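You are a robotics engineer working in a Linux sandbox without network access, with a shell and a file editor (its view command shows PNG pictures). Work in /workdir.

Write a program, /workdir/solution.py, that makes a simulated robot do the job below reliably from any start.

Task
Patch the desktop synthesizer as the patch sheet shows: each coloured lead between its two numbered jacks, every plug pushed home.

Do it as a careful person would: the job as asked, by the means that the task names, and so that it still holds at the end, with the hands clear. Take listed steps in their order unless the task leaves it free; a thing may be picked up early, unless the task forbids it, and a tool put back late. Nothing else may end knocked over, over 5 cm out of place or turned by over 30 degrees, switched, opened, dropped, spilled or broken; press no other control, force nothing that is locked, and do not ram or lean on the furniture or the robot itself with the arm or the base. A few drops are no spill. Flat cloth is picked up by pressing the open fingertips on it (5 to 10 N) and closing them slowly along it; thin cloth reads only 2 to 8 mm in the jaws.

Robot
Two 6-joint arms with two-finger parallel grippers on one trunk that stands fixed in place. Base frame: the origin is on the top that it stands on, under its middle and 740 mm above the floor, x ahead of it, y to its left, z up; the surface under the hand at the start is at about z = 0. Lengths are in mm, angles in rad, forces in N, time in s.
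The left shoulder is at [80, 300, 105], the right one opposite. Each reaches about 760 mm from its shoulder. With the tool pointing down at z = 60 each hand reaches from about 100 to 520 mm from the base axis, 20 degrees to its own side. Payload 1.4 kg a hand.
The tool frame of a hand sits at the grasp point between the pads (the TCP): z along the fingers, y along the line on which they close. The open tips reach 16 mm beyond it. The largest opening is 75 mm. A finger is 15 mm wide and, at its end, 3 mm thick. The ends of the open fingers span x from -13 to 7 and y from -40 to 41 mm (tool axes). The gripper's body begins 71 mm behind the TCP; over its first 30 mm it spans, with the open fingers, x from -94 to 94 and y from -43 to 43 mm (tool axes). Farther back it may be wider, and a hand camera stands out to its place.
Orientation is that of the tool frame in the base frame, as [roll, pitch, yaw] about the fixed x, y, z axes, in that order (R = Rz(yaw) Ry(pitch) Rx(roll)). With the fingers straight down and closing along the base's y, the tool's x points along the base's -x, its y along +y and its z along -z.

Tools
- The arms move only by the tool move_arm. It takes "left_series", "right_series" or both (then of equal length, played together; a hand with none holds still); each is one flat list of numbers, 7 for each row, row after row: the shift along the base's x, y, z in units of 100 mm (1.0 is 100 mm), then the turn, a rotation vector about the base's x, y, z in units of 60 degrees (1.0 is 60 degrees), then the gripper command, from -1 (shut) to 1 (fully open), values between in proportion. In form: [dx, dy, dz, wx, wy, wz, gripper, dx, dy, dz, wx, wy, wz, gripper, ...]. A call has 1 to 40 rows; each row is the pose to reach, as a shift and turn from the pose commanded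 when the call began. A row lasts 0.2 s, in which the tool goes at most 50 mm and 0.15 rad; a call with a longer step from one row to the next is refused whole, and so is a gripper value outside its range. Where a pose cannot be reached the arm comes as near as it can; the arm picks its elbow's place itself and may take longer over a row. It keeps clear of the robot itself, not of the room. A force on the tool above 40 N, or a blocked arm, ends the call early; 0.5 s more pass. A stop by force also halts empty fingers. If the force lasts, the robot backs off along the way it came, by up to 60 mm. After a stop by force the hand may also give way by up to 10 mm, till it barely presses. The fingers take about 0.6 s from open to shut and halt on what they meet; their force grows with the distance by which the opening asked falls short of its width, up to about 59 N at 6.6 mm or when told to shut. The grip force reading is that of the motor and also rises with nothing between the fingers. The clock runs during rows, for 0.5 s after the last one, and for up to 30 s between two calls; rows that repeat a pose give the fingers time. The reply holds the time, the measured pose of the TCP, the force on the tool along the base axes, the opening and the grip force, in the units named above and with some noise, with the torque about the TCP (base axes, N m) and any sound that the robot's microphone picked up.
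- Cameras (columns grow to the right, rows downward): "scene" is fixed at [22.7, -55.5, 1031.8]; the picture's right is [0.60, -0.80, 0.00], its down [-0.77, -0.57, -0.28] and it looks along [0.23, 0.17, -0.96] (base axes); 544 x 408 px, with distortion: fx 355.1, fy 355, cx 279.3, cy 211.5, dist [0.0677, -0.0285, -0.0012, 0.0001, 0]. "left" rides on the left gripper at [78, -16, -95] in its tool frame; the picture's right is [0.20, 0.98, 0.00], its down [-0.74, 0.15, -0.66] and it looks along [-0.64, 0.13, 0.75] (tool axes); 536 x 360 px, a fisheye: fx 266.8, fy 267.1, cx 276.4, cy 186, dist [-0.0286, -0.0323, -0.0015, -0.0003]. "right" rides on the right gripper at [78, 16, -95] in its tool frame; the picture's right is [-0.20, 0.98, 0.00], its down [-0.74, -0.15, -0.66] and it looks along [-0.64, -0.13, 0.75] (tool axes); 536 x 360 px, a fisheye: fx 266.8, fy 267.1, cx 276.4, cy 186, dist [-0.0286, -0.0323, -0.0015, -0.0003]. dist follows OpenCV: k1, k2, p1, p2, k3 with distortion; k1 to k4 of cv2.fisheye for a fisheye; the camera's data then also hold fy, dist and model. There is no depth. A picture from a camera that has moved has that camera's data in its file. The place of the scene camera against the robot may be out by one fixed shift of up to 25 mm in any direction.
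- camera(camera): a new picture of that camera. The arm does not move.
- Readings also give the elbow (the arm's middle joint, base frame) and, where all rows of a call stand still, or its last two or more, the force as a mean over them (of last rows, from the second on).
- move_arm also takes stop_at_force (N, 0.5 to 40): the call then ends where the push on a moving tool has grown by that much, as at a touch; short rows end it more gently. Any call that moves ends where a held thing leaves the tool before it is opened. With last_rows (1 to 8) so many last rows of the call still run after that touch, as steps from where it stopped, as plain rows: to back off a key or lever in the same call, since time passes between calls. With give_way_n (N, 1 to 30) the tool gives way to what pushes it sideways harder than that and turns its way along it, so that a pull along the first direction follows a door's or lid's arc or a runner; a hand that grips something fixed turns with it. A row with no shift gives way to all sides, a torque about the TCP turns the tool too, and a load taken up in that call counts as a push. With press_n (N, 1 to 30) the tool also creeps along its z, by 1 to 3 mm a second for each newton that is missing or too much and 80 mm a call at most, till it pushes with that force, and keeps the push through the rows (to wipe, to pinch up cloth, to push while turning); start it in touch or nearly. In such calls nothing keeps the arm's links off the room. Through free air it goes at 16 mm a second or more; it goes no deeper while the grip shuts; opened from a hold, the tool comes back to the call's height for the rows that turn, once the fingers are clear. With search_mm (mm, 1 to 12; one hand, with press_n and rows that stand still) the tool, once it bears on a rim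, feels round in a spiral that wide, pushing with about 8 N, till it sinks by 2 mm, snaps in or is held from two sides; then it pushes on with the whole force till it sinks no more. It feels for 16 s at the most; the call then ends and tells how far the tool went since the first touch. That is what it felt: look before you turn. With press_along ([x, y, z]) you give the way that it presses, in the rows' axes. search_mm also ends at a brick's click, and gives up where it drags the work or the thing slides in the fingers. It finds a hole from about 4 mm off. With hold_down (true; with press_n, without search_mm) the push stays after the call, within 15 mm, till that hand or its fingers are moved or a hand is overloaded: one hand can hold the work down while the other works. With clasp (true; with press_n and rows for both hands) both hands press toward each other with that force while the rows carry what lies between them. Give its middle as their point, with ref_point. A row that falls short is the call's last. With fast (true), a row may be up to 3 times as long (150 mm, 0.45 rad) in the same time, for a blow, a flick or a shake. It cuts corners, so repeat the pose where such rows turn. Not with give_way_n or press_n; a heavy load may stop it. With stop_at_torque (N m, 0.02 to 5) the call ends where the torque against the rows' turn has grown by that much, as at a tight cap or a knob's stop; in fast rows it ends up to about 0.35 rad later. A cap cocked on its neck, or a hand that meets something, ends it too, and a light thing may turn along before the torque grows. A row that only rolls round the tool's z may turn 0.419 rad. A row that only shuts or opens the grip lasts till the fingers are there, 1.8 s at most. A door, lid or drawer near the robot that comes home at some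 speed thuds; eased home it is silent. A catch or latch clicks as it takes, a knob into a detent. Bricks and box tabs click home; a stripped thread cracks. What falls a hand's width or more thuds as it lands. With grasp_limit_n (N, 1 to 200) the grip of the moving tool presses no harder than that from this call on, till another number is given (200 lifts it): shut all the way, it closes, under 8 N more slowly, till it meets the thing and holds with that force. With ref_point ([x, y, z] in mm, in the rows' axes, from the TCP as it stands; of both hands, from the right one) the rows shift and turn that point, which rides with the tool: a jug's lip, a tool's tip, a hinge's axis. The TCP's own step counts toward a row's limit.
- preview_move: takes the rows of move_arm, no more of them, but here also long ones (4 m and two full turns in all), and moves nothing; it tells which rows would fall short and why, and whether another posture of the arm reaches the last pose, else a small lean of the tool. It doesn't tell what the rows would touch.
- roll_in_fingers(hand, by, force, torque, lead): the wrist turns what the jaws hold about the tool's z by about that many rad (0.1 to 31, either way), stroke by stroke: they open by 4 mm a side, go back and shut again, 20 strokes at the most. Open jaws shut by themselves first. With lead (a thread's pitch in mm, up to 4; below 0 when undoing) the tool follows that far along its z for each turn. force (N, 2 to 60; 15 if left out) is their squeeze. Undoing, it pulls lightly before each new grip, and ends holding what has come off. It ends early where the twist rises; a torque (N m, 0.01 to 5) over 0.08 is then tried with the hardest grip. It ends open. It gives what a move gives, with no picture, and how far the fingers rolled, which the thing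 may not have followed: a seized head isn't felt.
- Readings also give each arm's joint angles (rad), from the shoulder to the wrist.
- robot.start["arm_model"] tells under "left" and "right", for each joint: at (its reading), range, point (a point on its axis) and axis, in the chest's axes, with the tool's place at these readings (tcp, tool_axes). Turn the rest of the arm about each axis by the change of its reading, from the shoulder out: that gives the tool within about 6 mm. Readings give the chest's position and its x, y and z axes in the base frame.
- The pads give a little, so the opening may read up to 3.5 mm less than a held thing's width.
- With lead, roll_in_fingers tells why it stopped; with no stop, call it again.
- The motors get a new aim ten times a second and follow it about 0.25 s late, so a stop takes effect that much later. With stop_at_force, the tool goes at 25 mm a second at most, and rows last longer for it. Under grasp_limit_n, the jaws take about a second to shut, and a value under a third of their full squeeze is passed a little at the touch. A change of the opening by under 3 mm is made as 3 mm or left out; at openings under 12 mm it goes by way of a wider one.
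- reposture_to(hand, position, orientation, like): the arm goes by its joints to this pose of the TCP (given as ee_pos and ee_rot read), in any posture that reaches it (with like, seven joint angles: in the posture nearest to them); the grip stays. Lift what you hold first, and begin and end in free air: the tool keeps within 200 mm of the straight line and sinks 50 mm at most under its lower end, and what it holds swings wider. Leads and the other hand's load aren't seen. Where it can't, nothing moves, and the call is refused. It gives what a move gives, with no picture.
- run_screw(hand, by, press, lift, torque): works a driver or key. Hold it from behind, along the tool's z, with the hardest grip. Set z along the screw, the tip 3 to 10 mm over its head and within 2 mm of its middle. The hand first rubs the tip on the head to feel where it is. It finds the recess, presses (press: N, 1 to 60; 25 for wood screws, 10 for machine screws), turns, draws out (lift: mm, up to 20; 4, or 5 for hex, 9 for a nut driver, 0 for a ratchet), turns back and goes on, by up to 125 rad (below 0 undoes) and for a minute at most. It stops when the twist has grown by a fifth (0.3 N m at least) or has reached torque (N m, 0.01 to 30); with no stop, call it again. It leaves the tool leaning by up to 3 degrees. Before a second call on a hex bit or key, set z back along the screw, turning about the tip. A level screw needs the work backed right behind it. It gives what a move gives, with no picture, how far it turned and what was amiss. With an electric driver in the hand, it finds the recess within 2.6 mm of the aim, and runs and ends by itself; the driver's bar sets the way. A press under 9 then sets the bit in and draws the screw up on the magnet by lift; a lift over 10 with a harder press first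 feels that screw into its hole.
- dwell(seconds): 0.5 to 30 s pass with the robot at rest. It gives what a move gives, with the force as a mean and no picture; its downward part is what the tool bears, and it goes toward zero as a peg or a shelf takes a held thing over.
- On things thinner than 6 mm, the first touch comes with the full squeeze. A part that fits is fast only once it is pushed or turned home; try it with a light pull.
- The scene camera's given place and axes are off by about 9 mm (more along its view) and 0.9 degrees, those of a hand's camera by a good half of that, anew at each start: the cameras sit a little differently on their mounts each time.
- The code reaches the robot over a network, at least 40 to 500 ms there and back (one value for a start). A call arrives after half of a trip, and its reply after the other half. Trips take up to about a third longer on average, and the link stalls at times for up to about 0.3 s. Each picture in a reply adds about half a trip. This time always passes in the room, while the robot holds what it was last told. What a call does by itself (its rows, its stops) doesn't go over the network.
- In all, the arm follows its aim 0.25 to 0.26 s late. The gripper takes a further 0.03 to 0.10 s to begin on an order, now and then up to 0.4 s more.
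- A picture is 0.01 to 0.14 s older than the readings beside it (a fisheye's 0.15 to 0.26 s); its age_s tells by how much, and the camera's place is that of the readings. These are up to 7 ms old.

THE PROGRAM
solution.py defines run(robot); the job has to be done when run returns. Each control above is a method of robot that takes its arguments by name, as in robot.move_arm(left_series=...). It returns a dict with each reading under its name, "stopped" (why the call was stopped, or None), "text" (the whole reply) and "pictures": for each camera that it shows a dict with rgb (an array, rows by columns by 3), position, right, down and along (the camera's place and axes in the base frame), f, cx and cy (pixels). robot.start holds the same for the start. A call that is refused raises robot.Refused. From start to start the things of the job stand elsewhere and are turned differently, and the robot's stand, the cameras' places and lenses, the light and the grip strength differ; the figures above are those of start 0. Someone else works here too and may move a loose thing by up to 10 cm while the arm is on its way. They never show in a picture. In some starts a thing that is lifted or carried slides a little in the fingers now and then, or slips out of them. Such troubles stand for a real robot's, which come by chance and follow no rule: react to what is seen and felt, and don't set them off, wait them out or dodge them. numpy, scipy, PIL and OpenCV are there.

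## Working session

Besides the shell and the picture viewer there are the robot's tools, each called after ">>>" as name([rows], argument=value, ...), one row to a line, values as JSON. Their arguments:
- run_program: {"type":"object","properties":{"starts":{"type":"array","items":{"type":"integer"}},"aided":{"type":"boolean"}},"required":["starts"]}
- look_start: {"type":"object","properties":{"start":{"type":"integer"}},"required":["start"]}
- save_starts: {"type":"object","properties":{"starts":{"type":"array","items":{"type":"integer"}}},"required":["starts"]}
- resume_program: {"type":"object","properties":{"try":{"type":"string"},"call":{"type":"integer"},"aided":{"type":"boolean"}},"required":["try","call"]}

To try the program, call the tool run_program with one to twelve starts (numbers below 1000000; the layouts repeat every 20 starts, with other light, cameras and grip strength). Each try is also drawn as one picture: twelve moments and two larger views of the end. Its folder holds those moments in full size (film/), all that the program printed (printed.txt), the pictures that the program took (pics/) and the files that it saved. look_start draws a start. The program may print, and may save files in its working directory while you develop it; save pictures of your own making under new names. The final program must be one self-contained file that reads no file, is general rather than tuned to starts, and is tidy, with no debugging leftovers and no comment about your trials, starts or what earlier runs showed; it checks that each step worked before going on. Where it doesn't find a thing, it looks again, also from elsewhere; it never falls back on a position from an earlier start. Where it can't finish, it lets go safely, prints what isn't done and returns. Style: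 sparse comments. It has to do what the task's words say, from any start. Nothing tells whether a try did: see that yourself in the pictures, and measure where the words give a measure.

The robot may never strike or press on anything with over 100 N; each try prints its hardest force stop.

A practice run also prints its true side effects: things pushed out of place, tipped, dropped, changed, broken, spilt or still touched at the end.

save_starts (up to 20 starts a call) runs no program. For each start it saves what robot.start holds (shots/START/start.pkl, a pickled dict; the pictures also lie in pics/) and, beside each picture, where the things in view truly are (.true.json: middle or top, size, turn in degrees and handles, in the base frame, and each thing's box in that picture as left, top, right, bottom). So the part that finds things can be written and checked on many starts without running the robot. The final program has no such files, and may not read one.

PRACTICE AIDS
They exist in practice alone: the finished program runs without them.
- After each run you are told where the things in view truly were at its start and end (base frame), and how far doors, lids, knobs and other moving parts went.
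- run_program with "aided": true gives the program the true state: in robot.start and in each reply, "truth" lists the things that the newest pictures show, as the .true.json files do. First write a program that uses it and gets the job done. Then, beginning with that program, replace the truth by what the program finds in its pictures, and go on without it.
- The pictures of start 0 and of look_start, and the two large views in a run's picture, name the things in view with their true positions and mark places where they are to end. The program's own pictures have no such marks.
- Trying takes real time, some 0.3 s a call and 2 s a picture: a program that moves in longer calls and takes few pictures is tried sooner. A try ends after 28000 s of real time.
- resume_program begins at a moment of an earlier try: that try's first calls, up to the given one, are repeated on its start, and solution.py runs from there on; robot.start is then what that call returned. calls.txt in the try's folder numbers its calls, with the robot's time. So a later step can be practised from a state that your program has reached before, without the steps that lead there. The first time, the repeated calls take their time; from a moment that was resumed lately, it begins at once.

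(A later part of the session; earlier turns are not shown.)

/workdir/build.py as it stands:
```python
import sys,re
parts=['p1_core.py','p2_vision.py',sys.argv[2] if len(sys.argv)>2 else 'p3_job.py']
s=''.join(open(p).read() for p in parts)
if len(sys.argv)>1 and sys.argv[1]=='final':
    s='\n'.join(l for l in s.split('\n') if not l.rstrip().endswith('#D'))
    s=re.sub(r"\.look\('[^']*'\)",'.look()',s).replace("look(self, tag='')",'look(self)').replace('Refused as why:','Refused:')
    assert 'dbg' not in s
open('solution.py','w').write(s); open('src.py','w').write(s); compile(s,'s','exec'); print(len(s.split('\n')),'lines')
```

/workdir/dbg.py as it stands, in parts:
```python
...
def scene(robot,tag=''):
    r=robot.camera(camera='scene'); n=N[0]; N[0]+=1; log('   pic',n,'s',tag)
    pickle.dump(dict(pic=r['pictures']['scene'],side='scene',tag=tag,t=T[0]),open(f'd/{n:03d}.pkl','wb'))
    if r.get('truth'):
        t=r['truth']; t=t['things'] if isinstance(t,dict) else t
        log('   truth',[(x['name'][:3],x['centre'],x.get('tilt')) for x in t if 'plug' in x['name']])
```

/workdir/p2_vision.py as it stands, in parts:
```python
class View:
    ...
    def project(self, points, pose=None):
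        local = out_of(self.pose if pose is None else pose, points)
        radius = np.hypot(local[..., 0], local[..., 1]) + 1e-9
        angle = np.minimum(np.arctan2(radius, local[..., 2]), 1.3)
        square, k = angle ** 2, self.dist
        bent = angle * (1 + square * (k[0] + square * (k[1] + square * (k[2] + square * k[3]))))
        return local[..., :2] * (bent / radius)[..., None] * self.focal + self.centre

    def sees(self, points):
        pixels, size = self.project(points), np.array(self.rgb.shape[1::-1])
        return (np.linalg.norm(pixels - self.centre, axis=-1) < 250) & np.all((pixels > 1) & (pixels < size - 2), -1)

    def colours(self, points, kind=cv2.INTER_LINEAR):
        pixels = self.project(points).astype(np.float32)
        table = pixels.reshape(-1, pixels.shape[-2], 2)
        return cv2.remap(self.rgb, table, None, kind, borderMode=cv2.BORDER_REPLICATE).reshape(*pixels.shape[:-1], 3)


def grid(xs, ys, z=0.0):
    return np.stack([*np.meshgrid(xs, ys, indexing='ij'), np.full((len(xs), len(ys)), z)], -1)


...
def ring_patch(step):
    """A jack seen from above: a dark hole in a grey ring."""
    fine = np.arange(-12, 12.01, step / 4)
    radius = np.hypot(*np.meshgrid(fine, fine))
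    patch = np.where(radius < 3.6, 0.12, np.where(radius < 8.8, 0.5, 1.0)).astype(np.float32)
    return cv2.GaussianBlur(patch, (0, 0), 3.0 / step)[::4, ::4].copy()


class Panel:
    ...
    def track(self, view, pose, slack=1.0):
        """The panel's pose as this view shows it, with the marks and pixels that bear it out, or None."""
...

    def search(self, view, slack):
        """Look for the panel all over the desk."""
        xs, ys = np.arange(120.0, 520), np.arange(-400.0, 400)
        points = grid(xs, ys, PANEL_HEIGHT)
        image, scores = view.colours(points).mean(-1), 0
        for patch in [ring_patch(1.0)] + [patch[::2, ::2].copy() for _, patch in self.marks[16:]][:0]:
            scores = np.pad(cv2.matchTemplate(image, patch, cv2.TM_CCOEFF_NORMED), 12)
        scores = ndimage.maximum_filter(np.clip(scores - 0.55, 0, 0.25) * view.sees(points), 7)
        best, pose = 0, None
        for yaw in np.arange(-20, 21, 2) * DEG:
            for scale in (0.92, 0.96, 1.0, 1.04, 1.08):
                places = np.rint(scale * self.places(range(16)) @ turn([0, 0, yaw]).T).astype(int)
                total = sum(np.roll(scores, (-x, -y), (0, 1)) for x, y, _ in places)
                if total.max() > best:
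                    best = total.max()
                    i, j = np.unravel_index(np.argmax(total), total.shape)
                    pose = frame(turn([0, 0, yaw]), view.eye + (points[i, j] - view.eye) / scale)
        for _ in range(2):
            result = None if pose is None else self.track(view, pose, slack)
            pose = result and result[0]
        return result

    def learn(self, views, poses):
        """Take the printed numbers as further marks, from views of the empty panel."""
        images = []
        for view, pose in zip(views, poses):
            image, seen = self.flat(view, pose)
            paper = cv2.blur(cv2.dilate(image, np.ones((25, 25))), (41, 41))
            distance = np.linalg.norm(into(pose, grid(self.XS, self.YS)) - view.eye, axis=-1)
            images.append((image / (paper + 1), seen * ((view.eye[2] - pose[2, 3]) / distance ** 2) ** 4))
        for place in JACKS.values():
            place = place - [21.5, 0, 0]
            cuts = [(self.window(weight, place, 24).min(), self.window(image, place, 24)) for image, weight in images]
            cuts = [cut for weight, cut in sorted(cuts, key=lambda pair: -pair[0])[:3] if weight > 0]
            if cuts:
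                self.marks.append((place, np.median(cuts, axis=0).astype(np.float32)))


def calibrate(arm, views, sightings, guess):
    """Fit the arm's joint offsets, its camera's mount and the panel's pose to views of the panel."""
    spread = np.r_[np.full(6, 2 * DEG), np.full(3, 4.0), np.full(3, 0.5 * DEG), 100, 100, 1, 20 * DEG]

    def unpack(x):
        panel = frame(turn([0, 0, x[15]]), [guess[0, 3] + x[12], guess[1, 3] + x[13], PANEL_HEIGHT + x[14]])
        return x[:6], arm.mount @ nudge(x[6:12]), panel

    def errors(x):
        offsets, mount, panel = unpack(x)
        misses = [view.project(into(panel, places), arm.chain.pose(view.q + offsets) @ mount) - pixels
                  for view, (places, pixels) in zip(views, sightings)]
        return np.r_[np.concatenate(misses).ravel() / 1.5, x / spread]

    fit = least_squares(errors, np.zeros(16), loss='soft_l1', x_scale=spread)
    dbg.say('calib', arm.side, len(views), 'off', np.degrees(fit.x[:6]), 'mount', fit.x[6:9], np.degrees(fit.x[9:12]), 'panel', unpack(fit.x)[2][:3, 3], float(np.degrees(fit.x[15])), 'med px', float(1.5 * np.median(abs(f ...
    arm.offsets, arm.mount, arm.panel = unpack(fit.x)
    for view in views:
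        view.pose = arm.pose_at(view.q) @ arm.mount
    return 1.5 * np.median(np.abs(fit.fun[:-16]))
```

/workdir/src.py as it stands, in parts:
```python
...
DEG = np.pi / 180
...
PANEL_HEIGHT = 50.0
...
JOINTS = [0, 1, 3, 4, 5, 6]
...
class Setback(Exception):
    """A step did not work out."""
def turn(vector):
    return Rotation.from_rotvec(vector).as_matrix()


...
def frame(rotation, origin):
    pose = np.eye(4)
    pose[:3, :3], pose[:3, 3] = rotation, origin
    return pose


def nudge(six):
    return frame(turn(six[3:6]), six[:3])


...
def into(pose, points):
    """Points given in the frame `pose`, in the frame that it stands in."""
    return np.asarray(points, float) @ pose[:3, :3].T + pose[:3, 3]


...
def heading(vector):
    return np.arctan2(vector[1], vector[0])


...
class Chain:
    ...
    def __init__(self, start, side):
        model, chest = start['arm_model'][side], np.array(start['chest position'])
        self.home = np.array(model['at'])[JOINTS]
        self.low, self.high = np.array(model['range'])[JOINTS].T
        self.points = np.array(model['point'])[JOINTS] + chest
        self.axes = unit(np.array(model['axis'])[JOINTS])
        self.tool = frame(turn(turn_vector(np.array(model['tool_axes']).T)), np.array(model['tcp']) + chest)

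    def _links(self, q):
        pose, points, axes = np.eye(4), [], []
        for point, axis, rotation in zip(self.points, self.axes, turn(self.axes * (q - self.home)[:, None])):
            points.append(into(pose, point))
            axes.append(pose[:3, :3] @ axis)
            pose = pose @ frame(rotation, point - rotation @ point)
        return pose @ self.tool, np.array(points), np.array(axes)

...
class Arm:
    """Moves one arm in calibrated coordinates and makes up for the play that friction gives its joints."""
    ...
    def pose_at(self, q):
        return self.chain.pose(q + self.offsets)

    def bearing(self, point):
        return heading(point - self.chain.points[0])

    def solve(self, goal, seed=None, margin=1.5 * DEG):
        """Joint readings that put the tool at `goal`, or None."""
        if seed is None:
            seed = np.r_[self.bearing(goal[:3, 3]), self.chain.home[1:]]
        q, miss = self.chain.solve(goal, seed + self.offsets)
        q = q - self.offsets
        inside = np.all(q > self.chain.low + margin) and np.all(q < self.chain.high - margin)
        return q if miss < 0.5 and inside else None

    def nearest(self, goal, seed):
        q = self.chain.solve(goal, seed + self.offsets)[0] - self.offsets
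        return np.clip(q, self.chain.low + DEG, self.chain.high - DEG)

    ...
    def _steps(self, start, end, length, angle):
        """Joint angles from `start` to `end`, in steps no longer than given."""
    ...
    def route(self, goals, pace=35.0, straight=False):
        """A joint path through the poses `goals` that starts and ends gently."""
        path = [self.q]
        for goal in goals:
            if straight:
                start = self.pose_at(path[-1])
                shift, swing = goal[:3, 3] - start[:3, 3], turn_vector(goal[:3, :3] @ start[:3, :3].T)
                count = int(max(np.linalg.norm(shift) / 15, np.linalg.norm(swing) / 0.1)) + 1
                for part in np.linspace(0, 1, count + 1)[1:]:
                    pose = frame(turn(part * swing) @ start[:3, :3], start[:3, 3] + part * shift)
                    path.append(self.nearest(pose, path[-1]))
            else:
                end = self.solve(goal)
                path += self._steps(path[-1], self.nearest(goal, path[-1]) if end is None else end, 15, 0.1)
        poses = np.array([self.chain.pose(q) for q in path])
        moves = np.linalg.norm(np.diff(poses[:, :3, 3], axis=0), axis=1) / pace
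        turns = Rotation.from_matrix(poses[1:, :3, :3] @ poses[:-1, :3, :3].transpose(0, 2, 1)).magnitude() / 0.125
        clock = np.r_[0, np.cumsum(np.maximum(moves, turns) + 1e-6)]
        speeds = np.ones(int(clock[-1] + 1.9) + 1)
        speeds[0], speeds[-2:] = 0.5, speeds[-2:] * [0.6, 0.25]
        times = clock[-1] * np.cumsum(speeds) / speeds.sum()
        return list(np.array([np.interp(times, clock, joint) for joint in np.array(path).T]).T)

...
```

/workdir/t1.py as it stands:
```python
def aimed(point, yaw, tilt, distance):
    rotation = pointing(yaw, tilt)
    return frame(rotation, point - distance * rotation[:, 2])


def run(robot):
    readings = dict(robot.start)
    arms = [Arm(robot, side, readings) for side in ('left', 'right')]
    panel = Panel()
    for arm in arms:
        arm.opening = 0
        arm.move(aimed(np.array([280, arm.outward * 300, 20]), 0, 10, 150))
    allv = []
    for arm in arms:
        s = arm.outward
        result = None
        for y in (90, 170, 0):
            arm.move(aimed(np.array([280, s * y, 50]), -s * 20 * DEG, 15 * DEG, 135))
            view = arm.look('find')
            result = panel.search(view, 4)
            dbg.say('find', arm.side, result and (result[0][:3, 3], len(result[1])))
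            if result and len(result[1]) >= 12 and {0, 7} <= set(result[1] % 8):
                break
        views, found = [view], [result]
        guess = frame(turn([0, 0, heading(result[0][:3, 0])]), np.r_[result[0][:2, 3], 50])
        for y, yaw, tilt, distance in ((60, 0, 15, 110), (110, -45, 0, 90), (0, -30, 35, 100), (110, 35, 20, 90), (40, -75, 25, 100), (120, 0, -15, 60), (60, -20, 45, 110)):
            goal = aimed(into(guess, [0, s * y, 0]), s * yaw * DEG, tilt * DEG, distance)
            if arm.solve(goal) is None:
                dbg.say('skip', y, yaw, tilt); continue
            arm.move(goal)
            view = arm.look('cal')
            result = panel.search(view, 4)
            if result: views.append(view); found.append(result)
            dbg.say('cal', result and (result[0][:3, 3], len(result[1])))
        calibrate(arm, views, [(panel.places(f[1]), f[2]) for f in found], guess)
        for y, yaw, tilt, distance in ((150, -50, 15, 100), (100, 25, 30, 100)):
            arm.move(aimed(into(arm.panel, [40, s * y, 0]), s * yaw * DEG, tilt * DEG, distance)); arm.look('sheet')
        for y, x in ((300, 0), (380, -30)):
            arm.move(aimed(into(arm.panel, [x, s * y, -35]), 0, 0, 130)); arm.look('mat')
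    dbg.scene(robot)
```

>>> run_program(starts=[0,2,3,4,8,10,13,14])

```text
start 0: the program ran to its end; ended at 82 s after 49 calls; force stops 2, the hardest at 51 N; side effects: none; picture: runs/011_start0/film.png
truly, at the start (base frame, mm): red patch lead middle [424.0, 465.0, 11.0]; red patch plug middle [260.0, 475.0, 15.0], turned 90.0 degrees; red patch plug middle [335.0, 449.0, 15.0], turned 90.0 degrees; yellow patch lead middle [424.0, 407.0, 11.0]; yellow patch plug middle [260.0, 417.0, 15.0], turned 90.0 degrees; yellow patch plug middle [335.0, 391.0, 15.0], turned 90.0 degrees; green patch lead middle [424.0, 349.0, 11.0]; green patch plug middle [260.0, 359.0, 15.0], turned 90.0 degrees; green patch plug middle [335.0, 333.0, 15.0], turned 90.0 degrees; blue patch lead middle [424.0, 291.0, 11.0]; blue patch plug middle [260.0, 301.0, 15.0], turned 90.0 degrees; blue patch plug middle [335.0, 275.0, 15.0], turned 90.0 degrees; orange patch lead middle [424.0, -195.0, 11.0]; orange patch plug middle [260.0, -185.0, 15.0], turned 90.0 degrees; orange patch plug middle [335.0, -211.0, 15.0], turned 90.0 degrees; purple patch lead middle [424.0, -265.0, 11.0]
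truly, at the end (base frame, mm): red patch lead middle [424.0, 465.0, 11.0]; red patch plug middle [260.0, 475.0, 15.0], turned 90.0 degrees; red patch plug middle [335.0, 449.0, 15.0], turned 90.0 degrees; yellow patch lead middle [424.0, 407.0, 11.0]; yellow patch plug middle [260.0, 417.0, 15.0], turned 90.0 degrees; yellow patch plug middle [335.0, 391.0, 15.0], turned 90.0 degrees; green patch lead middle [424.0, 349.0, 11.0]; green patch plug middle [260.0, 359.0, 15.0], turned 90.0 degrees; green patch plug middle [335.0, 333.0, 15.0], turned 90.0 degrees; blue patch lead middle [424.0, 291.0, 11.0]; blue patch plug middle [260.0, 301.0, 15.0], turned 90.0 degrees; blue patch plug middle [335.0, 275.0, 15.0], turned 90.0 degrees; orange patch lead middle [431.0, -195.0, 11.0]; orange patch plug middle [267.0, -185.0, 15.0], turned 90.0 degrees; orange patch plug middle [342.0, -211.0, 15.0], turned 90.0 degrees; purple patch lead middle [432.0, -261.0, 11.0]
[10] find left (array([325.6,  47.8,  57.5]), 16)
[13] cal (array([324.9,  52. ,  54.9]), 15)
[16] cal (array([326.3,  52.3,  53.2]), 16)
[20] cal (array([324.7,  48.7,  58.7]), 16)
[24] cal (array([320.9, 178.5,  53.4]), 8)
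[30] cal (array([328.6,  49.6,  55.4]), 15)
[30] skip 120 0 -15
[34] cal (array([322.6, 134. ,  59. ]), 12)
[34] calib left 7 off [ 0.   0.9 -0.7  2.4 -0.   1.8] mount [-1.9 -0.6 -4.6] [0.3 0.1 0.1] panel [315.3  56.9  50. ] 1.24 med px 0.98
[50] find right (array([322.6,  64.4,  55.5]), 16)
[53] cal (array([322.6,  62.9,  54. ]), 15)
[53] skip 110 -45 0
[56] cal (array([323.3,  66.7,  61.7]), 16)
[60] cal (array([322.9, -24.9,  52.8]), 8)
[65] cal (array([325.8,  66. ,  56.7]), 13)
[65] skip 120 0 -15
[70] cal (array([323.6, -61.5,  61.4]), 10)
[70] calib right 6 off [ 0.1 -6.4 -4.8 20.1 -0.7 16.7] mount [ -6.  -49.4 -40. ] [-0.2 -2.8 -0.1] panel [239.5 -21.3  50.7] -14.36 med px 4.24

start 2: the program crashed; ended at 12 s after 13 calls; force stops 2, the hardest at 58 N; side effects: leads left is still touched; leads right is still touched; syn red lead is still touched; picture: runs/011_start2/film.png
truly, at the start (base frame, mm): red patch lead middle [367.0, 516.0, 11.0]; red patch plug middle [203.0, 524.0, 15.0], turned 91.0 degrees; red patch plug middle [278.0, 499.0, 15.0], turned 91.0 degrees; yellow patch lead middle [368.0, 458.0, 11.0]; yellow patch plug middle [204.0, 466.0, 15.0], turned 91.0 degrees; yellow patch plug middle [279.0, 441.0, 15.0], turned 91.0 degrees; green patch lead middle [369.0, 400.0, 11.0]; green patch plug middle [204.0, 408.0, 15.0], turned 91.0 degrees; green patch plug middle [280.0, 383.0, 15.0], turned 91.0 degrees; blue patch lead middle [369.0, 343.0, 11.0]; blue patch plug middle [205.0, 350.0, 15.0], turned 91.0 degrees; blue patch plug middle [281.0, 325.0, 15.0], turned 91.0 degrees; orange patch lead middle [374.0, -145.0, 11.0]; orange patch plug middle [210.0, -135.0, 15.0], turned 90.0 degrees; orange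 patch plug middle [285.0, -161.0, 15.0], turned 90.0 degrees; purple patch lead middle [374.0, -215.0, 11.0]
truly, at the end (base frame, mm): red patch lead middle [367.0, 517.0, 11.0]; red patch plug middle [203.0, 524.0, 15.0], turned 92.0 degrees; red patch plug middle [277.0, 499.0, 15.0], turned 89.0 degrees; yellow patch lead middle [368.0, 458.0, 11.0]; yellow patch plug middle [204.0, 466.0, 15.0], turned 91.0 degrees; yellow patch plug middle [279.0, 441.0, 15.0], turned 91.0 degrees; green patch lead middle [369.0, 400.0, 11.0]; green patch plug middle [204.0, 408.0, 15.0], turned 91.0 degrees; green patch plug middle [280.0, 383.0, 15.0], turned 91.0 degrees; blue patch lead middle [369.0, 343.0, 11.0]; blue patch plug middle [205.0, 350.0, 15.0], turned 91.0 degrees; blue patch plug middle [281.0, 325.0, 15.0], turned 91.0 degrees; orange patch lead middle [374.0, -145.0, 11.0]; orange patch plug middle [210.0, -135.0, 15.0], turned 90.0 degrees; orange patch plug middle [285.0, -161.0, 15.0], turned 90.0 degrees; purple patch lead middle [374.0, -215.0, 11.0]
[8] find left None
[10] find left None
[12] find left None
Traceback (most recent call last):
  File "solution.py", line 471, in run
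    guess = frame(turn([0, 0, heading(result[0][:3, 0])]), np.r_[result[0][:2, 3], 50])
                                      ~~~~~~^^^
TypeError: 'NoneType' object is not subscriptable

start 3: the program crashed; ended at 59 s after 36 calls; force stops 2, the hardest at 56 N; side effects: leads right is still touched; picture: runs/011_start3/film.png
truly, at the start (base frame, mm): red patch lead middle [374.0, 365.0, 11.0]; red patch plug middle [210.0, 375.0, 15.0], turned 90.0 degrees; red patch plug middle [285.0, 349.0, 15.0], turned 90.0 degrees; yellow patch lead middle [374.0, 307.0, 11.0]; yellow patch plug middle [210.0, 317.0, 15.0], turned 90.0 degrees; yellow patch plug middle [285.0, 291.0, 15.0], turned 90.0 degrees; green patch lead middle [374.0, 249.0, 11.0]; green patch plug middle [210.0, 259.0, 15.0], turned 90.0 degrees; green patch plug middle [285.0, 233.0, 15.0], turned 90.0 degrees; blue patch lead middle [374.0, 191.0, 11.0]; blue patch plug middle [210.0, 201.0, 15.0], turned 90.0 degrees; blue patch plug middle [285.0, 175.0, 15.0], turned 90.0 degrees; orange patch lead middle [374.0, -295.0, 11.0]; orange patch plug middle [210.0, -285.0, 15.0], turned 90.0 degrees; orange patch plug middle [285.0, -311.0, 15.0], turned 90.0 degrees; purple patch lead middle [374.0, -365.0, 11.0]
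truly, at the end (base frame, mm): red patch lead middle [375.0, 365.0, 11.0]; red patch plug middle [211.0, 375.0, 15.0], turned 90.0 degrees; red patch plug middle [286.0, 349.0, 15.0], turned 90.0 degrees; yellow patch lead middle [376.0, 306.0, 11.0]; yellow patch plug middle [211.0, 317.0, 15.0], turned 90.0 degrees; yellow patch plug middle [288.0, 291.0, 15.0], turned 90.0 degrees; green patch lead middle [375.0, 249.0, 11.0]; green patch plug middle [211.0, 259.0, 15.0], turned 90.0 degrees; green patch plug middle [286.0, 233.0, 15.0], turned 90.0 degrees; blue patch lead middle [375.0, 191.0, 11.0]; blue patch plug middle [211.0, 201.0, 15.0], turned 90.0 degrees; blue patch plug middle [286.0, 175.0, 15.0], turned 90.0 degrees; orange patch lead middle [374.0, -295.0, 11.0]; orange patch plug middle [210.0, -285.0, 15.0], turned 90.0 degrees; orange patch plug middle [285.0, -311.0, 15.0], turned 90.0 degrees; purple patch lead middle [374.0, -365.0, 11.0]
[12] find left (array([268.9, -54.3,  48.8]), 15)
[15] cal (array([270. , -56.1,  49.2]), 15)
[19] cal (array([267.2, -52.8,  48.2]), 15)
[23] cal (array([270.7, -58.4,  53.8]), 16)
[28] cal (array([272.7,  30.8,  49.1]), 8)
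[33] cal (array([270.7, -56.1,  51.8]), 14)
[33] skip 120 0 -15
[38] cal (array([269.7, -58. ,  53.8]), 16)
[38] calib left 7 off [ 0.  -0.2  0.6  2.  -0.4  2.9] mount [ 2.9 -0.3 -6.9] [-0.7  0.1 -0.2] panel [261.2 -42.9  49.5] 1.07 med px 0.55
[54] find right None
[56] find right None
[58] find right None
Traceback (most recent call last):
  File "solution.py", line 471, in run
    guess = frame(turn([0, 0, heading(result[0][:3, 0])]), np.r_[result[0][:2, 3], 50])
                                      ~~~~~~^^^
TypeError: 'NoneType' object is not subscriptable

start 4: the program crashed; ended at 14 s after 13 calls; force stops 2, the hardest at 49 N; side effects: leads left is still touched; leads right is still touched; syn red lead is still touched; picture: runs/011_start4/film.png
truly, at the start (base frame, mm): red patch lead middle [424.0, 515.0, 11.0]; red patch plug middle [260.0, 525.0, 15.0], turned 90.0 degrees; red patch plug middle [335.0, 499.0, 15.0], turned 90.0 degrees; yellow patch lead middle [424.0, 457.0, 11.0]; yellow patch plug middle [260.0, 467.0, 15.0], turned 90.0 degrees; yellow patch plug middle [335.0, 441.0, 15.0], turned 90.0 degrees; green patch lead middle [424.0, 399.0, 11.0]; green patch plug middle [260.0, 409.0, 15.0], turned 90.0 degrees; green patch plug middle [335.0, 383.0, 15.0], turned 90.0 degrees; blue patch lead middle [424.0, 341.0, 11.0]; blue patch plug middle [260.0, 351.0, 15.0], turned 90.0 degrees; blue patch plug middle [335.0, 325.0, 15.0], turned 90.0 degrees; orange patch lead middle [424.0, -145.0, 11.0]; orange patch plug middle [260.0, -135.0, 15.0], turned 90.0 degrees; orange patch plug middle [335.0, -161.0, 15.0], turned 90.0 degrees; purple patch lead middle [424.0, -215.0, 11.0]
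truly, at the end (base frame, mm): red patch lead middle [422.0, 514.0, 11.0]; red patch plug middle [260.0, 525.0, 15.0], turned 90.0 degrees; red patch plug middle [330.0, 492.0, 18.0], turned 91.0 degrees; yellow patch lead middle [424.0, 457.0, 11.0]; yellow patch plug middle [260.0, 467.0, 15.0], turned 90.0 degrees; yellow patch plug middle [335.0, 441.0, 15.0], turned 90.0 degrees; green patch lead middle [424.0, 399.0, 11.0]; green patch plug middle [260.0, 409.0, 15.0], turned 90.0 degrees; green patch plug middle [335.0, 383.0, 15.0], turned 90.0 degrees; blue patch lead middle [424.0, 341.0, 11.0]; blue patch plug middle [260.0, 351.0, 15.0], turned 90.0 degrees; blue patch plug middle [335.0, 325.0, 15.0], turned 90.0 degrees; orange patch lead middle [424.0, -145.0, 11.0]; orange patch plug middle [260.0, -135.0, 15.0], turned 90.0 degrees; orange patch plug middle [335.0, -161.0, 15.0], turned 90.0 degrees; purple patch lead middle [424.0, -215.0, 11.0]
[9] find left None
[11] find left None
[14] find left None
Traceback (most recent call last):
  File "solution.py", line 471, in run
    guess = frame(turn([0, 0, heading(result[0][:3, 0])]), np.r_[result[0][:2, 3], 50])
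                                      ~~~~~~^^^
TypeError: 'NoneType' object is not subscriptable

start 8: the program ran to its end; ended at 114 s after 63 calls; force stops 2, the hardest at 59 N; side effects: none; picture: runs/011_start8/film.png
truly, at the start (base frame, mm): red patch lead middle [374.0, 415.0, 11.0]; red patch plug middle [210.0, 425.0, 15.0], turned 90.0 degrees; red patch plug middle [285.0, 399.0, 15.0], turned 90.0 degrees; yellow patch lead middle [374.0, 357.0, 11.0]; yellow patch plug middle [210.0, 367.0, 15.0], turned 90.0 degrees; yellow patch plug middle [285.0, 341.0, 15.0], turned 90.0 degrees; green patch lead middle [374.0, 299.0, 11.0]; green patch plug middle [210.0, 309.0, 15.0], turned 90.0 degrees; green patch plug middle [285.0, 283.0, 15.0], turned 90.0 degrees; blue patch lead middle [374.0, 241.0, 11.0]; blue patch plug middle [210.0, 251.0, 15.0], turned 90.0 degrees; blue patch plug middle [285.0, 225.0, 15.0], turned 90.0 degrees; orange patch lead middle [374.0, -245.0, 11.0]; orange patch plug middle [210.0, -235.0, 15.0], turned 90.0 degrees; orange patch plug middle [285.0, -261.0, 15.0], turned 90.0 degrees; purple patch lead middle [374.0, -315.0, 11.0]
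truly, at the end (base frame, mm): red patch lead middle [354.0, 466.0, 11.0]; red patch plug middle [191.0, 445.0, 15.0], turned 101.0 degrees; red patch plug middle [269.0, 434.0, 15.0], turned 101.0 degrees; yellow patch lead middle [365.0, 409.0, 11.0]; yellow patch plug middle [202.0, 388.0, 15.0], turned 101.0 degrees; yellow patch plug middle [280.0, 377.0, 15.0], turned 101.0 degrees; green patch lead middle [378.0, 352.0, 11.0]; green patch plug middle [215.0, 332.0, 15.0], turned 101.0 degrees; green patch plug middle [294.0, 321.0, 15.0], turned 101.0 degrees; blue patch lead middle [388.0, 296.0, 11.0]; blue patch plug middle [225.0, 275.0, 15.0], turned 100.0 degrees; blue patch plug middle [303.0, 263.0, 15.0], turned 101.0 degrees; orange patch lead middle [374.0, -245.0, 11.0]; orange patch plug middle [210.0, -235.0, 15.0], turned 90.0 degrees; orange patch plug middle [285.0, -261.0, 15.0], turned 90.0 degrees; purple patch lead middle [374.0, -315.0, 11.0]
[11] find left (array([267.7,  32.5,  61.4]), 14)
[14] find left (array([274.2,  78.1,  62.3]), 12)
[17] find left (array([262.4, -10.9,  59.9]), 16)
[20] cal (array([267.8,  -9.1,  62.1]), 16)
[24] cal (array([273.5,  -3.6,  60.8]), 14)
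[27] cal (array([261.7, -49.3,  64.6]), 14)
[32] cal (array([267.5,  32.5,  59.6]), 9)
[37] cal (array([267.1,  40.3,  61.6]), 9)
[42] cal (array([272.5,  38.9,  57.4]), 11)
[47] cal None
[47] calib left 7 off [-0.1 -7.4  5.6  3.3 -3.7  1.2] mount [-21.4 -28.5 -12.3] [-1.4  3.  10.6] panel [205.2  24.   49.8] -2.15 med px 3.97
[64] find right (array([ 269.3, -195.5,   45.1]), 6)
[67] find right (array([ 269.1, -156.2,   50.9]), 6)
[71] find right (array([ 267.9, -112.4,   44.3]), 9)
[74] cal (array([268. , -71.8,  53.4]), 8)
[78] cal (array([ 266.5, -119. ,   52.5]), 7)
[81] cal (array([264.2,  13.3,  55.5]), 8)
[86] cal None
[91] cal (array([267.2, -31.6,  56.6]), 6)
[96] cal (array([ 267.7, -119.4,   52.8]), 5)
[100] cal (array([262.1,  12.9,  53.6]), 8)
[100] calib right 7 off [ 0.2 -7.2  7.6 12.8 15.1  2.2] mount [-89.5 -33.1  -2.8] [-0.4 12.7 31. ] panel [ 239.  -182.2   49.1] -27.08 med px 10.91

start 10: the program ran to its end; ended at 88 s after 53 calls; force stops 2, the hardest at 40 N; side effects: none; picture: runs/011_start10/film.png
truly, at the start (base frame, mm): red patch lead middle [374.0, 315.0, 11.0]; red patch plug middle [210.0, 325.0, 15.0], turned 90.0 degrees; red patch plug middle [285.0, 299.0, 15.0], turned 90.0 degrees; yellow patch lead middle [374.0, 257.0, 11.0]; yellow patch plug middle [210.0, 267.0, 15.0], turned 90.0 degrees; yellow patch plug middle [285.0, 241.0, 15.0], turned 90.0 degrees; green patch lead middle [374.0, 199.0, 11.0]; green patch plug middle [210.0, 209.0, 15.0], turned 90.0 degrees; green patch plug middle [285.0, 183.0, 15.0], turned 90.0 degrees; blue patch lead middle [374.0, 141.0, 11.0]; blue patch plug middle [210.0, 151.0, 15.0], turned 90.0 degrees; blue patch plug middle [285.0, 125.0, 15.0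], turned 90.0 degrees; orange patch lead middle [374.0, -345.0, 11.0]; orange patch plug middle [210.0, -335.0, 15.0], turned 90.0 degrees; orange patch plug middle [285.0, -361.0, 15.0], turned 90.0 degrees; purple patch lead middle [374.0, -415.0, 11.0]
truly, at the end (base frame, mm): red patch lead middle [374.0, 312.0, 11.0]; red patch plug middle [210.0, 325.0, 15.0], turned 90.0 degrees; red patch plug middle [285.0, 299.0, 15.0], turned 89.0 degrees; yellow patch lead middle [374.0, 257.0, 11.0]; yellow patch plug middle [210.0, 267.0, 15.0], turned 90.0 degrees; yellow patch plug middle [285.0, 241.0, 15.0], turned 90.0 degrees; green patch lead middle [374.0, 199.0, 11.0]; green patch plug middle [210.0, 209.0, 15.0], turned 90.0 degrees; green patch plug middle [285.0, 183.0, 15.0], turned 90.0 degrees; blue patch lead middle [374.0, 141.0, 11.0]; blue patch plug middle [210.0, 151.0, 15.0], turned 90.0 degrees; blue patch plug middle [285.0, 125.0, 15.0], turned 90.0 degrees; orange patch lead middle [374.0, -345.0, 11.0]; orange patch plug middle [210.0, -335.0, 15.0], turned 90.0 degrees; orange patch plug middle [285.0, -361.0, 15.0], turned 90.0 degrees; purple patch lead middle [374.0, -415.0, 11.0]
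[9] find left (array([268.8, -87. ,  49.6]), 16)
[12] cal (array([271.6, -89.6,  56.8]), 15)
[16] cal (array([268.9, -83.1,  58.6]), 14)
[19] cal (array([267.5, -84.4,  51.1]), 16)
[23] cal (array([275.9,  34.4,  58.7]), 7)
[29] cal (array([265.9, -74.6,  51.5]), 10)
[29] skip 120 0 -15
[32] cal (array([272.7, -86.5,  49. ]), 16)
[32] calib left 7 off [ 0.   1.4 -0.9 -2.1 -0.8 -2.5] mount [6.  0.7 7.9] [-0.3  0.1  0.1] panel [280.9 -95.8  49.5] 0.15 med px 0.54
[49] find right (array([ 267.9, -102.2,   52.8]), 16)
[52] cal (array([ 272.7, -101.4,   52.4]), 15)
[55] cal (array([ 268.9, -101.6,   52.6]), 15)
[58] cal (array([ 269.7, -102.1,   50.1]), 16)
[62] cal (array([ 273.2, -226.9,   54.1]), 8)
[68] cal (array([ 265.9, -105.1,   50.9]), 11)
[72] cal (array([ 271.5, -139.9,   55.7]), 10)
[76] cal (array([ 271.5, -102.3,   46.6]), 16)
[76] calib right 8 off [ 0.   0.5 -3.5  4.2  1.5  0.8] mount [ -8.1 -17.2  -6.8] [-1.1  0.2  0.6] panel [ 264.2 -120.6   49.8] -2.02 med px 2.41

start 13: the program ran to its end; ended at 100 s after 53 calls; force stops 2, the hardest at 44 N; side effects: none; picture: runs/011_start13/film.png
truly, at the start (base frame, mm): red patch lead middle [374.0, 515.0, 11.0]; red patch plug middle [210.0, 525.0, 15.0], turned 90.0 degrees; red patch plug middle [285.0, 499.0, 15.0], turned 90.0 degrees; yellow patch lead middle [374.0, 457.0, 11.0]; yellow patch plug middle [210.0, 467.0, 15.0], turned 90.0 degrees; yellow patch plug middle [285.0, 441.0, 15.0], turned 90.0 degrees; green patch lead middle [374.0, 399.0, 11.0]; green patch plug middle [210.0, 409.0, 15.0], turned 90.0 degrees; green patch plug middle [285.0, 383.0, 15.0], turned 90.0 degrees; blue patch lead middle [374.0, 341.0, 11.0]; blue patch plug middle [210.0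, 351.0, 15.0], turned 90.0 degrees; blue patch plug middle [285.0, 325.0, 15.0], turned 90.0 degrees; orange patch lead middle [370.0, -170.0, 11.0]; orange patch plug middle [206.0, -162.0, 15.0], turned 91.0 degrees; orange patch plug middle [281.0, -187.0, 15.0], turned 91.0 degrees; purple patch lead middle [371.0, -240.0, 11.0]
truly, at the end (base frame, mm): red patch lead middle [374.0, 515.0, 11.0]; red patch plug middle [210.0, 525.0, 15.0], turned 92.0 degrees; red patch plug middle [286.0, 495.0, 15.0], turned 87.0 degrees; yellow patch lead middle [374.0, 457.0, 11.0]; yellow patch plug middle [210.0, 467.0, 15.0], turned 90.0 degrees; yellow patch plug middle [285.0, 441.0, 15.0], turned 90.0 degrees; green patch lead middle [374.0, 399.0, 11.0]; green patch plug middle [210.0, 409.0, 15.0], turned 90.0 degrees; green patch plug middle [285.0, 383.0, 15.0], turned 90.0 degrees; blue patch lead middle [374.0, 341.0, 11.0]; blue patch plug middle [210.0, 351.0, 15.0], turned 90.0 degrees; blue patch plug middle [285.0, 325.0, 15.0], turned 90.0 degrees; orange patch lead middle [370.0, -170.0, 11.0]; orange patch plug middle [206.0, -162.0, 15.0], turned 91.0 degrees; orange patch plug middle [282.0, -187.0, 15.0], turned 91.0 degrees; purple patch lead middle [371.0, -239.0, 11.0]
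[12] find left (array([274.2, 104.6,  42.8]), 16)
[15] cal (array([270.9, 103.7,  39.9]), 15)
[19] cal (array([260.5,  99.5,  44.2]), 16)
[23] cal (array([275.9, 101.1,  39. ]), 16)
[28] cal (array([327.2, 188.3,  33.6]), 5)
[34] cal (array([262.5,  97. ,  42.2]), 15)
[39] cal (array([267.5, 182.4,  49.9]), 10)
[43] cal None
[43] calib left 7 off [ 0.  -4.  -3.1  5.3  1.1  5. ] mount [  1.1 -20.1 -11.2] [0.3 1.9 0.3] panel [252.3 120.5  49.8] 2.46 med px 2.20
[62] find right (array([259.6,  32.6,  61.8]), 12)
[65] find right (array([263.1, -11. ,  65.3]), 10)
[69] find right (array([257.8, 116.3,  60.3]), 16)
[72] cal (array([259.2, 116.4,  56. ]), 15)
[72] skip 110 -45 0
[76] cal (array([255.4, 111.7,  51.4]), 16)
[76] skip 110 35 20
[80] cal (array([258. ,  62.2,  56.8]), 8)
[80] skip 120 0 -15
[85] cal (array([254.6, 112.8,  50.4]), 16)
[85] calib right 5 off [ 0.1 -0.7  3.9 -1.9  1.  -1.8] mount [-1.4 14.6 13.7] [-1.6 -1.3 -1. ] panel [280.2  96.   50. ] 0.14 med px 1.14

start 14: the program ran to its end; ended at 97 s after 61 calls; force stops 2, the hardest at 47 N; side effects: none; picture: runs/011_start14/film.png
truly, at the start (base frame, mm): red patch lead middle [363.0, 413.0, 11.0]; red patch plug middle [199.0, 425.0, 15.0], turned 89.0 degrees; red patch plug middle [274.0, 399.0, 15.0], turned 89.0 degrees; yellow patch lead middle [362.0, 356.0, 11.0]; yellow patch plug middle [198.0, 367.0, 15.0], turned 89.0 degrees; yellow patch plug middle [273.0, 341.0, 15.0], turned 89.0 degrees; green patch lead middle [362.0, 297.0, 11.0]; green patch plug middle [198.0, 309.0, 15.0], turned 89.0 degrees; green patch plug middle [273.0, 283.0, 15.0], turned 89.0 degrees; blue patch lead middle [361.0, 240.0, 11.0]; blue patch plug middle [197.0,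 251.0, 15.0], turned 89.0 degrees; blue patch plug middle [272.0, 225.0, 15.0], turned 89.0 degrees; orange patch lead middle [374.0, -245.0, 11.0]; orange patch plug middle [210.0, -235.0, 15.0], turned 90.0 degrees; orange patch plug middle [285.0, -261.0, 15.0], turned 90.0 degrees; purple patch lead middle [374.0, -315.0, 11.0]
truly, at the end (base frame, mm): red patch lead middle [331.0, 468.0, 11.0]; red patch plug middle [168.0, 448.0, 15.0], turned 101.0 degrees; red patch plug middle [246.0, 437.0, 15.0], turned 100.0 degrees; yellow patch lead middle [342.0, 411.0, 11.0]; yellow patch plug middle [179.0, 391.0, 15.0], turned 101.0 degrees; yellow patch plug middle [257.0, 380.0, 15.0], turned 101.0 degrees; green patch lead middle [355.0, 355.0, 11.0]; green patch plug middle [192.0, 334.0, 15.0], turned 101.0 degrees; green patch plug middle [270.0, 323.0, 15.0], turned 101.0 degrees; blue patch lead middle [364.0, 298.0, 11.0]; blue patch plug middle [201.0, 277.0, 15.0], turned 101.0 degrees; blue patch plug middle [279.0, 266.0, 15.0], turned 101.0 degrees; orange patch lead middle [374.0, -245.0, 11.0]; orange patch plug middle [210.0, -235.0, 15.0], turned 90.0 degrees; orange patch plug middle [285.0, -261.0, 15.0], turned 90.0 degrees; purple patch lead middle [373.0, -315.0, 11.0]
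[10] find left (array([273.5,  -4. ,  51.7]), 16)
[13] cal (array([273.3,  -2.4,  51.5]), 15)
[16] cal (array([271.8,  -3.4,  50.7]), 15)
[19] cal (array([272.9,  -5.4,  55. ]), 16)
[23] cal (array([273.7,  85.9,  51. ]), 8)
[28] cal (array([272.3,  -5.9,  53.8]), 15)
[33] cal (array([271.3,  43.4,  49.1]), 10)
[37] cal (array([272.1,  -4.5,  55.7]), 16)
[37] calib left 8 off [ 0.  -2.  -5.1 10.8 -2.2  7.6] mount [-18.5 -33.6 -13.9] [-1.   5.2  1.2] panel [230.   17.8  50.2] 7.93 med px 2.86
[53] find right (array([ 270.7, -113.1,   64.2]), 7)
[55] find right (array([ 271.4, -161.1,   64.2]), 5)
[58] find right (array([ 273.5, -111.5,   62.3]), 8)
[61] cal (array([ 266.7, -116.7,   64.2]), 8)
[65] cal (array([ 266.8, -122.5,   61.8]), 7)
[68] cal (array([260.5,   9.5,  67.5]), 8)
[72] cal None
[78] cal (array([270. , -40.6,  63.1]), 7)
[82] cal (array([ 266. , -167.1,   59.6]), 5)
[86] cal (array([258.1, -34.2,  63.3]), 8)
[86] calib right 7 off [  0.1   7.9  83.1 -89.8  10.9  21.8] mount [  16.2  123.8 -152. ] [ 0.9 -0.9 -0.6] panel [  90.4 -194.8  -44.8] -21.48 med px 5.34
```

```bash
cd /workdir; head -12 runs/011_start4/log.txt | cut -c1-330; echo; head -12 runs/011_start0/log.txt | cut -c1-330; grep -h "reach\|stopped" runs/011_start*/log.txt | cut -c1-330 | sed -n 1,12p
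```

```text
[0.9]    mv l [200.6 523.1 121.9] lag [0. 0. 0. 0. 0. 0.] F [-0.7  0.4  0.1] w 75.00
[3.9]    mv l [328.3 504.4  25. ] lag [ 22.6  51.2 -29.7 -14.2 -17.2  28.7] F [4.3 2.7 3.5] w 0.00 stops so far: 1, the hardest at 44 N stopped in row 11 (left hand): the force on the tool passed its limit at 44 N (the readings are from after the stop); the commanded pose is now the measured one
[5.0]    mv r [ 393.4 -296.2  125.9] lag [0.  0.  0.1 0.  0.  0. ] F [-0.9 -0.3  0.1] w 75.00 stops so far: 1, the hardest at 44 N
[7.7]    mv r [ 446.4 -297.1   27.7] lag [ -0.6  42.3 -19.3 -12.4   0.5  -0.9] F [ 5.1 -0.2  8.6] w 0.00 stops so far: 2, the hardest at 49 N stopped in row 10 (right hand): the force on the tool passed its limit at 49 N (the readings are from after the stop); the commanded pose is now the measured one
[7.7] anchor refused it found no way there; nothing moved
[9.0]    mv l [324.7 505.3  26. ] lag [ 74.8 -54.5  28.5 -14.9  -9.5  43.6] F [6.1 2.9 0.6] w 0.00 left hand out of reach, approached as far as the arm can: row 1 (row 1: joint 4 at its end (1 is at the shoulder); short by 18.0 mm and 0.07 rad) stops so far: 2, the hardest at 49 N
[9.0]    pic 0 l find
[9.0] find left None
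[9.0] anchor refused it found no way there; nothing moved
[11.3]    mv l [325.1 505.5  25.7] lag [ 60.4 -65.7  38.1 -14.4 -13.   29.6] F [5.5 3.1 2.3] w 0.00 left hand out of reach, approached as far as the arm can: row 1 (row 1: joint 4 at its end (1 is at the shoulder); short by 19.0 mm and 0.07 rad) stops so far: 2, the hardest at 49 N
[11.3]    pic 1 l find
[11.3] find left None

[0.8]    mv l [396.4 294.8 126.6] lag [-0.1  0.   0.   0.   0.   0. ] F [-0.1 -0.3 -0.3] w 74.90
[2.6]    mv l [455.1 294.8  24.3] lag [ -0.6  46.8 -26.5  -4.2   0.9  -1.1] F [ 8.9 -0.2  4. ] w 0.00 stops so far: 1, the hardest at 40 N stopped in row 6 (left hand): the force on the tool passed its limit at 40 N (the readings are from after the stop); the commanded pose is now the measured one
[3.4]    mv r [ 397.2 -295.   124.4] lag [0. 0. 0. 0. 0. 0.] F [0.2 0.1 0.3] w 74.90 stops so far: 1, the hardest at 40 N
[5.7]    mv r [ 460.8 -296.7   24.1] lag [ -0.5  43.8 -21.2  -7.3   0.5  -0.9] F [2.8 0.2 4.2] w 0.00 stops so far: 2, the hardest at 51 N stopped in row 8 (right hand): the force on the tool passed its limit at 51 N (the readings are from after the stop); the commanded pose is now the measured one
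[6.5]    mv l [454.3 294.4  24.9] lag [-0.1  0.1  0.   0.   0.   0. ] F [5.6 0.5 2.5] w 0.00 stops so far: 2, the hardest at 51 N
[9.7]    mv l [248.2 100.6 179.6] lag [ 0.5 -1.   0.7 -0.2  0.8  0.3] F [ 2.7 -0.8  3. ] w 0.00 stops so far: 2, the hardest at 51 N
[9.7]    pic 0 l find
[9.7]    track 16 16 [ 2.6  4.7 -0.3] [-1.3 -2.3 -0.5] 0.06
[9.7]    track 16 16 [0. 0. 0.] [-0. -0. -0.] 0.06
[9.7] find left (array([325.6,  47.8,  57.5]), 16)
[12.6]    mv l [296.6 106.7 155.9] lag [-0.7  0.5 -0.5 -0.4  0.4  0.2] F [-3.   1.6 -1.5] w 0.00 stops so far: 2, the hardest at 51 N
[12.6]    pic 1 l cal
[2.6]    mv l [455.1 294.8  24.3] lag [ -0.6  46.8 -26.5  -4.2   0.9  -1.1] F [ 8.9 -0.2  4. ] w 0.00 stops so far: 1, the hardest at 40 N stopped in row 6 (left hand): the force on the tool passed its limit at 40 N (the readings are from after the stop); the commanded pose is now the measured one
[5.7]    mv r [ 460.8 -296.7   24.1] lag [ -0.5  43.8 -21.2  -7.3   0.5  -0.9] F [2.8 0.2 4.2] w 0.00 stops so far: 2, the hardest at 51 N stopped in row 8 (right hand): the force on the tool passed its limit at 51 N (the readings are from after the stop); the commanded pose is now the measured one
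[2.5]    mv l [445.1 296.5  27.4] lag [ -0.6  48.9 -29.7  -3.9   0.6  -0.9] F [7.3 0.5 3.1] w 0.00 stops so far: 1, the hardest at 40 N stopped in row 6 (left hand): the force on the tool passed its limit at 40 N (the readings are from after the stop); the commanded pose is now the measured one
[5.4]    mv r [ 345.4 -502.5   28. ] lag [ 26.9  63.4 -44.2   0.9  -2.2  37.4] F [ 3.7 -1.4  1.4] w 0.00 stops so far: 2, the hardest at 40 N stopped in row 8 (right hand): the force on the tool passed its limit at 40 N (the readings are from after the stop); the commanded pose is now the measured one
[3.1]    mv l [321.4 511.1  29.1] lag [ 30.2  65.3 -42.8   0.1  -2.3  40.5] F [0.7 0.2 0.9] w 0.00 stops so far: 1, the hardest at 40 N stopped in row 8 (left hand): the force on the tool passed its limit at 40 N (the readings are from after the stop); the commanded pose is now the measured one
[6.5]    mv r [ 453.4 -296.7   28.2] lag [ -0.7  42.7 -19.1 -10.9   0.3  -0.9] F [ 1.9 -0.3  4.4] w 0.00 stops so far: 2, the hardest at 44 N stopped in row 8 (right hand): the force on the tool passed its limit at 44 N (the readings are from after the stop); the commanded pose is now the measured one
[3.0]    mv l [450.3 295.7  28.3] lag [ -0.7  42.3 -18.8 -11.8   0.6  -0.9] F [-0.2 -0.2  4.8] w 0.00 stops so far: 1, the hardest at 47 N stopped in row 8 (left hand): the force on the tool passed its limit at 47 N (the readings are from after the stop); the commanded pose is now the measured one
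[5.9]    mv r [ 453.9 -295.8   22.6] lag [ -0.5  44.  -22.3  -7.8   0.9  -0.7] F [ 5.  -0.5  5.5] w 0.00 stops so far: 2, the hardest at 47 N stopped in row 8 (right hand): the force on the tool passed its limit at 46 N (the readings are from after the stop); the commanded pose is now the measured one
[91.3]    mv r [ 235.3 -471.    18.8] lag [-58.1   0.1 -33.1  15.  -16.3 -58.4] F [ 0.  -0.2 -0.6] w 0.00 right hand out of reach, approached as far as the arm can: row 11 (row 11: joint 4 at its end (1 is at the shoulder); short by 16.0 mm and 0.07 rad) stops so far: 2, the hardest at 47 N
[96.3]    mv r [ 207.2 -444.   360.7] lag [-50.5  59.6 -10.   -0.8  14.5 -73.8] F [-2.3  0.4  4.4] w 0.00 right hand out of reach, approached as far as the arm can: row 1 (row 1: the arm would meet the robot's body; short by 24.0 mm and 0.07 rad) stops so far: 2, the hardest at 47 N
[97.2]    mv r [ 207.2 -444.   360.7] lag [-60.3  77.7 -24.6  -0.8  14.5 -73.8] F [-2.3  2.3  3.6] w 0.00 right hand out of reach, approached as far as the arm can: row 1 (row 1: the arm would meet the robot's body; short by 17.0 mm and 0.07 rad) stops so far: 2, the hardest at 47 N
[3.9]    mv l [313.9 508.5  34.9] lag [ 20.9  50.7 -28.1 -16.7 -25.9  28. ] F [4.2 2.  4.3] w 0.00 stops so far: 1, the hardest at 48 N stopped in row 12 (left hand): the force on the tool passed its limit at 48 N (the readings are from after the stop); the commanded pose is now the measured one
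```

```bash
cd /workdir; python - <<'E'
import re
s=open('p1_core.py').read()
s=s.replace("""                    path.append(self.nearest(pose, path[-1]))
            else:
                end = self.solve(goal)
                path += self._steps(path[-1], self.nearest(goal, path[-1]) if end is None else end, 15, 0.1)
        poses = np.array([self.chain.pose(q) for q in path])
""","""                    path.append(self.nearest(pose, path[-1]))
            else:
                path += self._steps(path[-1], self.nearest(goal, self.seed(goal)), 15, 0.1)
        poses = np.array([self.pose_at(q) for q in path])
        if poses[:, 2, 3].min() < min(pose[2, 3] for pose in [poses[0], *goals]) - 20:
            raise Setback('the way there dips too low')
""")
s=s.replace("""    def solve(self, goal, seed=None, margin=1.5 * DEG):
        \"\"\"Joint readings that put the tool at `goal`, or None.\"\"\"
        if seed is None:
            seed = np.r_[self.bearing(goal[:3, 3]), self.chain.home[1:]]
        q, miss = self.chain.solve(goal, seed + self.offsets)
""","""    def seed(self, goal):
        return np.r_[self.bearing(goal[:3, 3]), self.chain.home[1:]]

    def solve(self, goal, margin=2.5 * DEG):
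        \"\"\"Joint readings that put the tool at `goal`, or None.\"\"\"
        q, miss = self.chain.solve(goal, self.seed(goal))
""")
s=s.replace("""        q = self.chain.solve(goal, seed + self.offsets)[0] - self.offsets
        return np.clip""","""        q, miss = self.chain.solve(goal, seed + self.offsets)
        if miss > 25:
            raise Setback('out of reach')
        q = q - self.offsets
        return np.clip""").replace("np.clip(q, self.chain.low + DEG, self.chain.high - DEG)","np.clip(q, self.chain.low + 0.5 * DEG, self.chain.high - 0.5 * DEG)")
s=s.replace("""        self.home = np.array(model['at'])[JOINTS]
""","""        self.at = np.array(model['at'])[JOINTS]
""").replace("(q - self.home)","(q - self.at)").replace("np.r_[self.bearing(goal[:3, 3]), self.chain.home[1:]]","np.r_[self.bearing(goal[:3, 3]), 0.4, 1.4, 1.2, 1.57, 0]")
open('p1_core.py','w').write(s)
s=open('p2_vision.py').read()
a=s.index("    def search(self"); b=s.index("    def learn(")
s=s[:a]+'''    def search(self, view, near=None):
        """Like `track`, but looks all over the desk, or within half a column of the pose `near`."""
        points = grid(np.arange(120.0, 520), np.arange(-400.0, 400), PANEL_HEIGHT)
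        scores = np.pad(cv2.matchTemplate(view.colours(points).mean(-1), ring_patch(1.0), cv2.TM_CCOEFF_NORMED), 12)
        scores = ndimage.maximum_filter(np.clip(scores - 0.55, 0, 0.25) * view.sees(points), 7)
        allowed = 1 if near is None else np.linalg.norm((points - near[:3, 3])[..., :2], axis=-1) < 24
        best, pose, result = 0, None, None
        for yaw in np.arange(-20, 21, 2) * DEG if near is None else heading(near[:3, 0]) + np.arange(-6, 7, 2) * DEG:
            for scale in (0.92, 0.96, 1.0, 1.04, 1.08):
                places = np.rint(scale * self.places(range(16)) @ turn([0, 0, yaw]).T).astype(int)
                total = allowed * sum(np.roll(scores, (-x, -y), (0, 1)) for x, y, _ in places)
                if total.max() > best:
                    best, middle = total.max(), points.reshape(-1, 3)[np.argmax(total)]
                    pose = frame(turn([0, 0, yaw]), view.eye + (middle - view.eye) / scale)
        for _ in range(2):
            if pose is not None:
                result = self.track(view, pose, slack=4)
                pose = result and result[0]
        return result

'''+s[b:]
s=s.replace("""def calibrate(arm, views, sightings, guess):""","""def calibrate(arm, views, sightings, guess, mount):""").replace("arm.mount @ nudge(x[6:12])","mount @ nudge(x[6:12])").replace("""        offsets, mount, panel = unpack(x)
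        misses = [view.project(into(panel, places), arm.chain.pose(view.q + offsets) @ mount) - pixels""","""        offsets, seat, panel = unpack(x)
        misses = [view.project(into(panel, places), arm.chain.pose(view.q + offsets) @ seat) - pixels""").replace("dbg.say('calib'","dbg.log('calib'")
open('p2_vision.py','w').write(s)
s=open('t1.py').read()
s=s.replace("0, 10, 150","0, 10 * DEG, 150").replace("panel.search(view, 4)\n            dbg.say('find'","panel.search(view)\n            dbg.log('find'").replace("dbg.say","dbg.log")
s=s.replace("""        for y, yaw, tilt, distance in ((60, 0, 15, 110),""","""        mount = arm.mount
        calibrate(arm, views, [(panel.places(f[1]), f[2]) for f in found], guess, mount)
        for y, yaw, tilt, distance in ((60, 0, 15, 110),""").replace("(40, -75, 25, 100), (120, 0, -15, 60)","(80, -70, 25, 100), (110, -10, -10, 50)")
s=s.replace("panel.search(view, 4)","panel.search(view, arm.panel)").replace("""        calibrate(arm, views, [(panel.places(f[1]), f[2]) for f in found], guess)
""","""            calibrate(arm, views, [(panel.places(f[1]), f[2]) for f in found], guess, mount)
""").replace("    dbg.scene(robot)\n","")
open('t1.py','w').write(s)
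E
python build.py dev t1.py; python - <<'E'
import sys; sys.path.insert(0,'/workdir')
from src import *
import pickle
class R: start=pickle.load(open('/workdir/shots/2/start.pkl','rb'))
a=Arm(R,'left',dict(R.start))
g=aimed(np.array([280,300,20]),0,10*DEG,150); print(a.solve(g), [a.pose_at(q)[:3,3] for q in a.route([g])])
for y in (90,170,0): print(a.solve(aimed(np.array([280, y, 50]), -20 * DEG, 15 * DEG, 135)))
E
```

```text
491 lines
[ 0.  -0.3  1.9  1.4  1.6  0. ] [array([199.7, 519.7, 128.1]), array([217.6, 495.9, 134. ]), array([232.7, 470.2, 139.7]), array([244.8, 442.9, 145.1]), array([253.7, 414.4, 150.2]), array([259.1, 384.9, 155. ]), array([260.8, 355. , 159.7]), array([258.7, 325.1, 164.1]), array([255.6, 307.3, 166.7]), array([254. , 300. , 167.7])]
[ 0.8 -0.   1.6  1.3  1.7  0.5]
[ 0.6 -0.2  1.8  1.3  1.6  0.2]
[1.  0.2 1.3 1.4 1.7 0.6]
```

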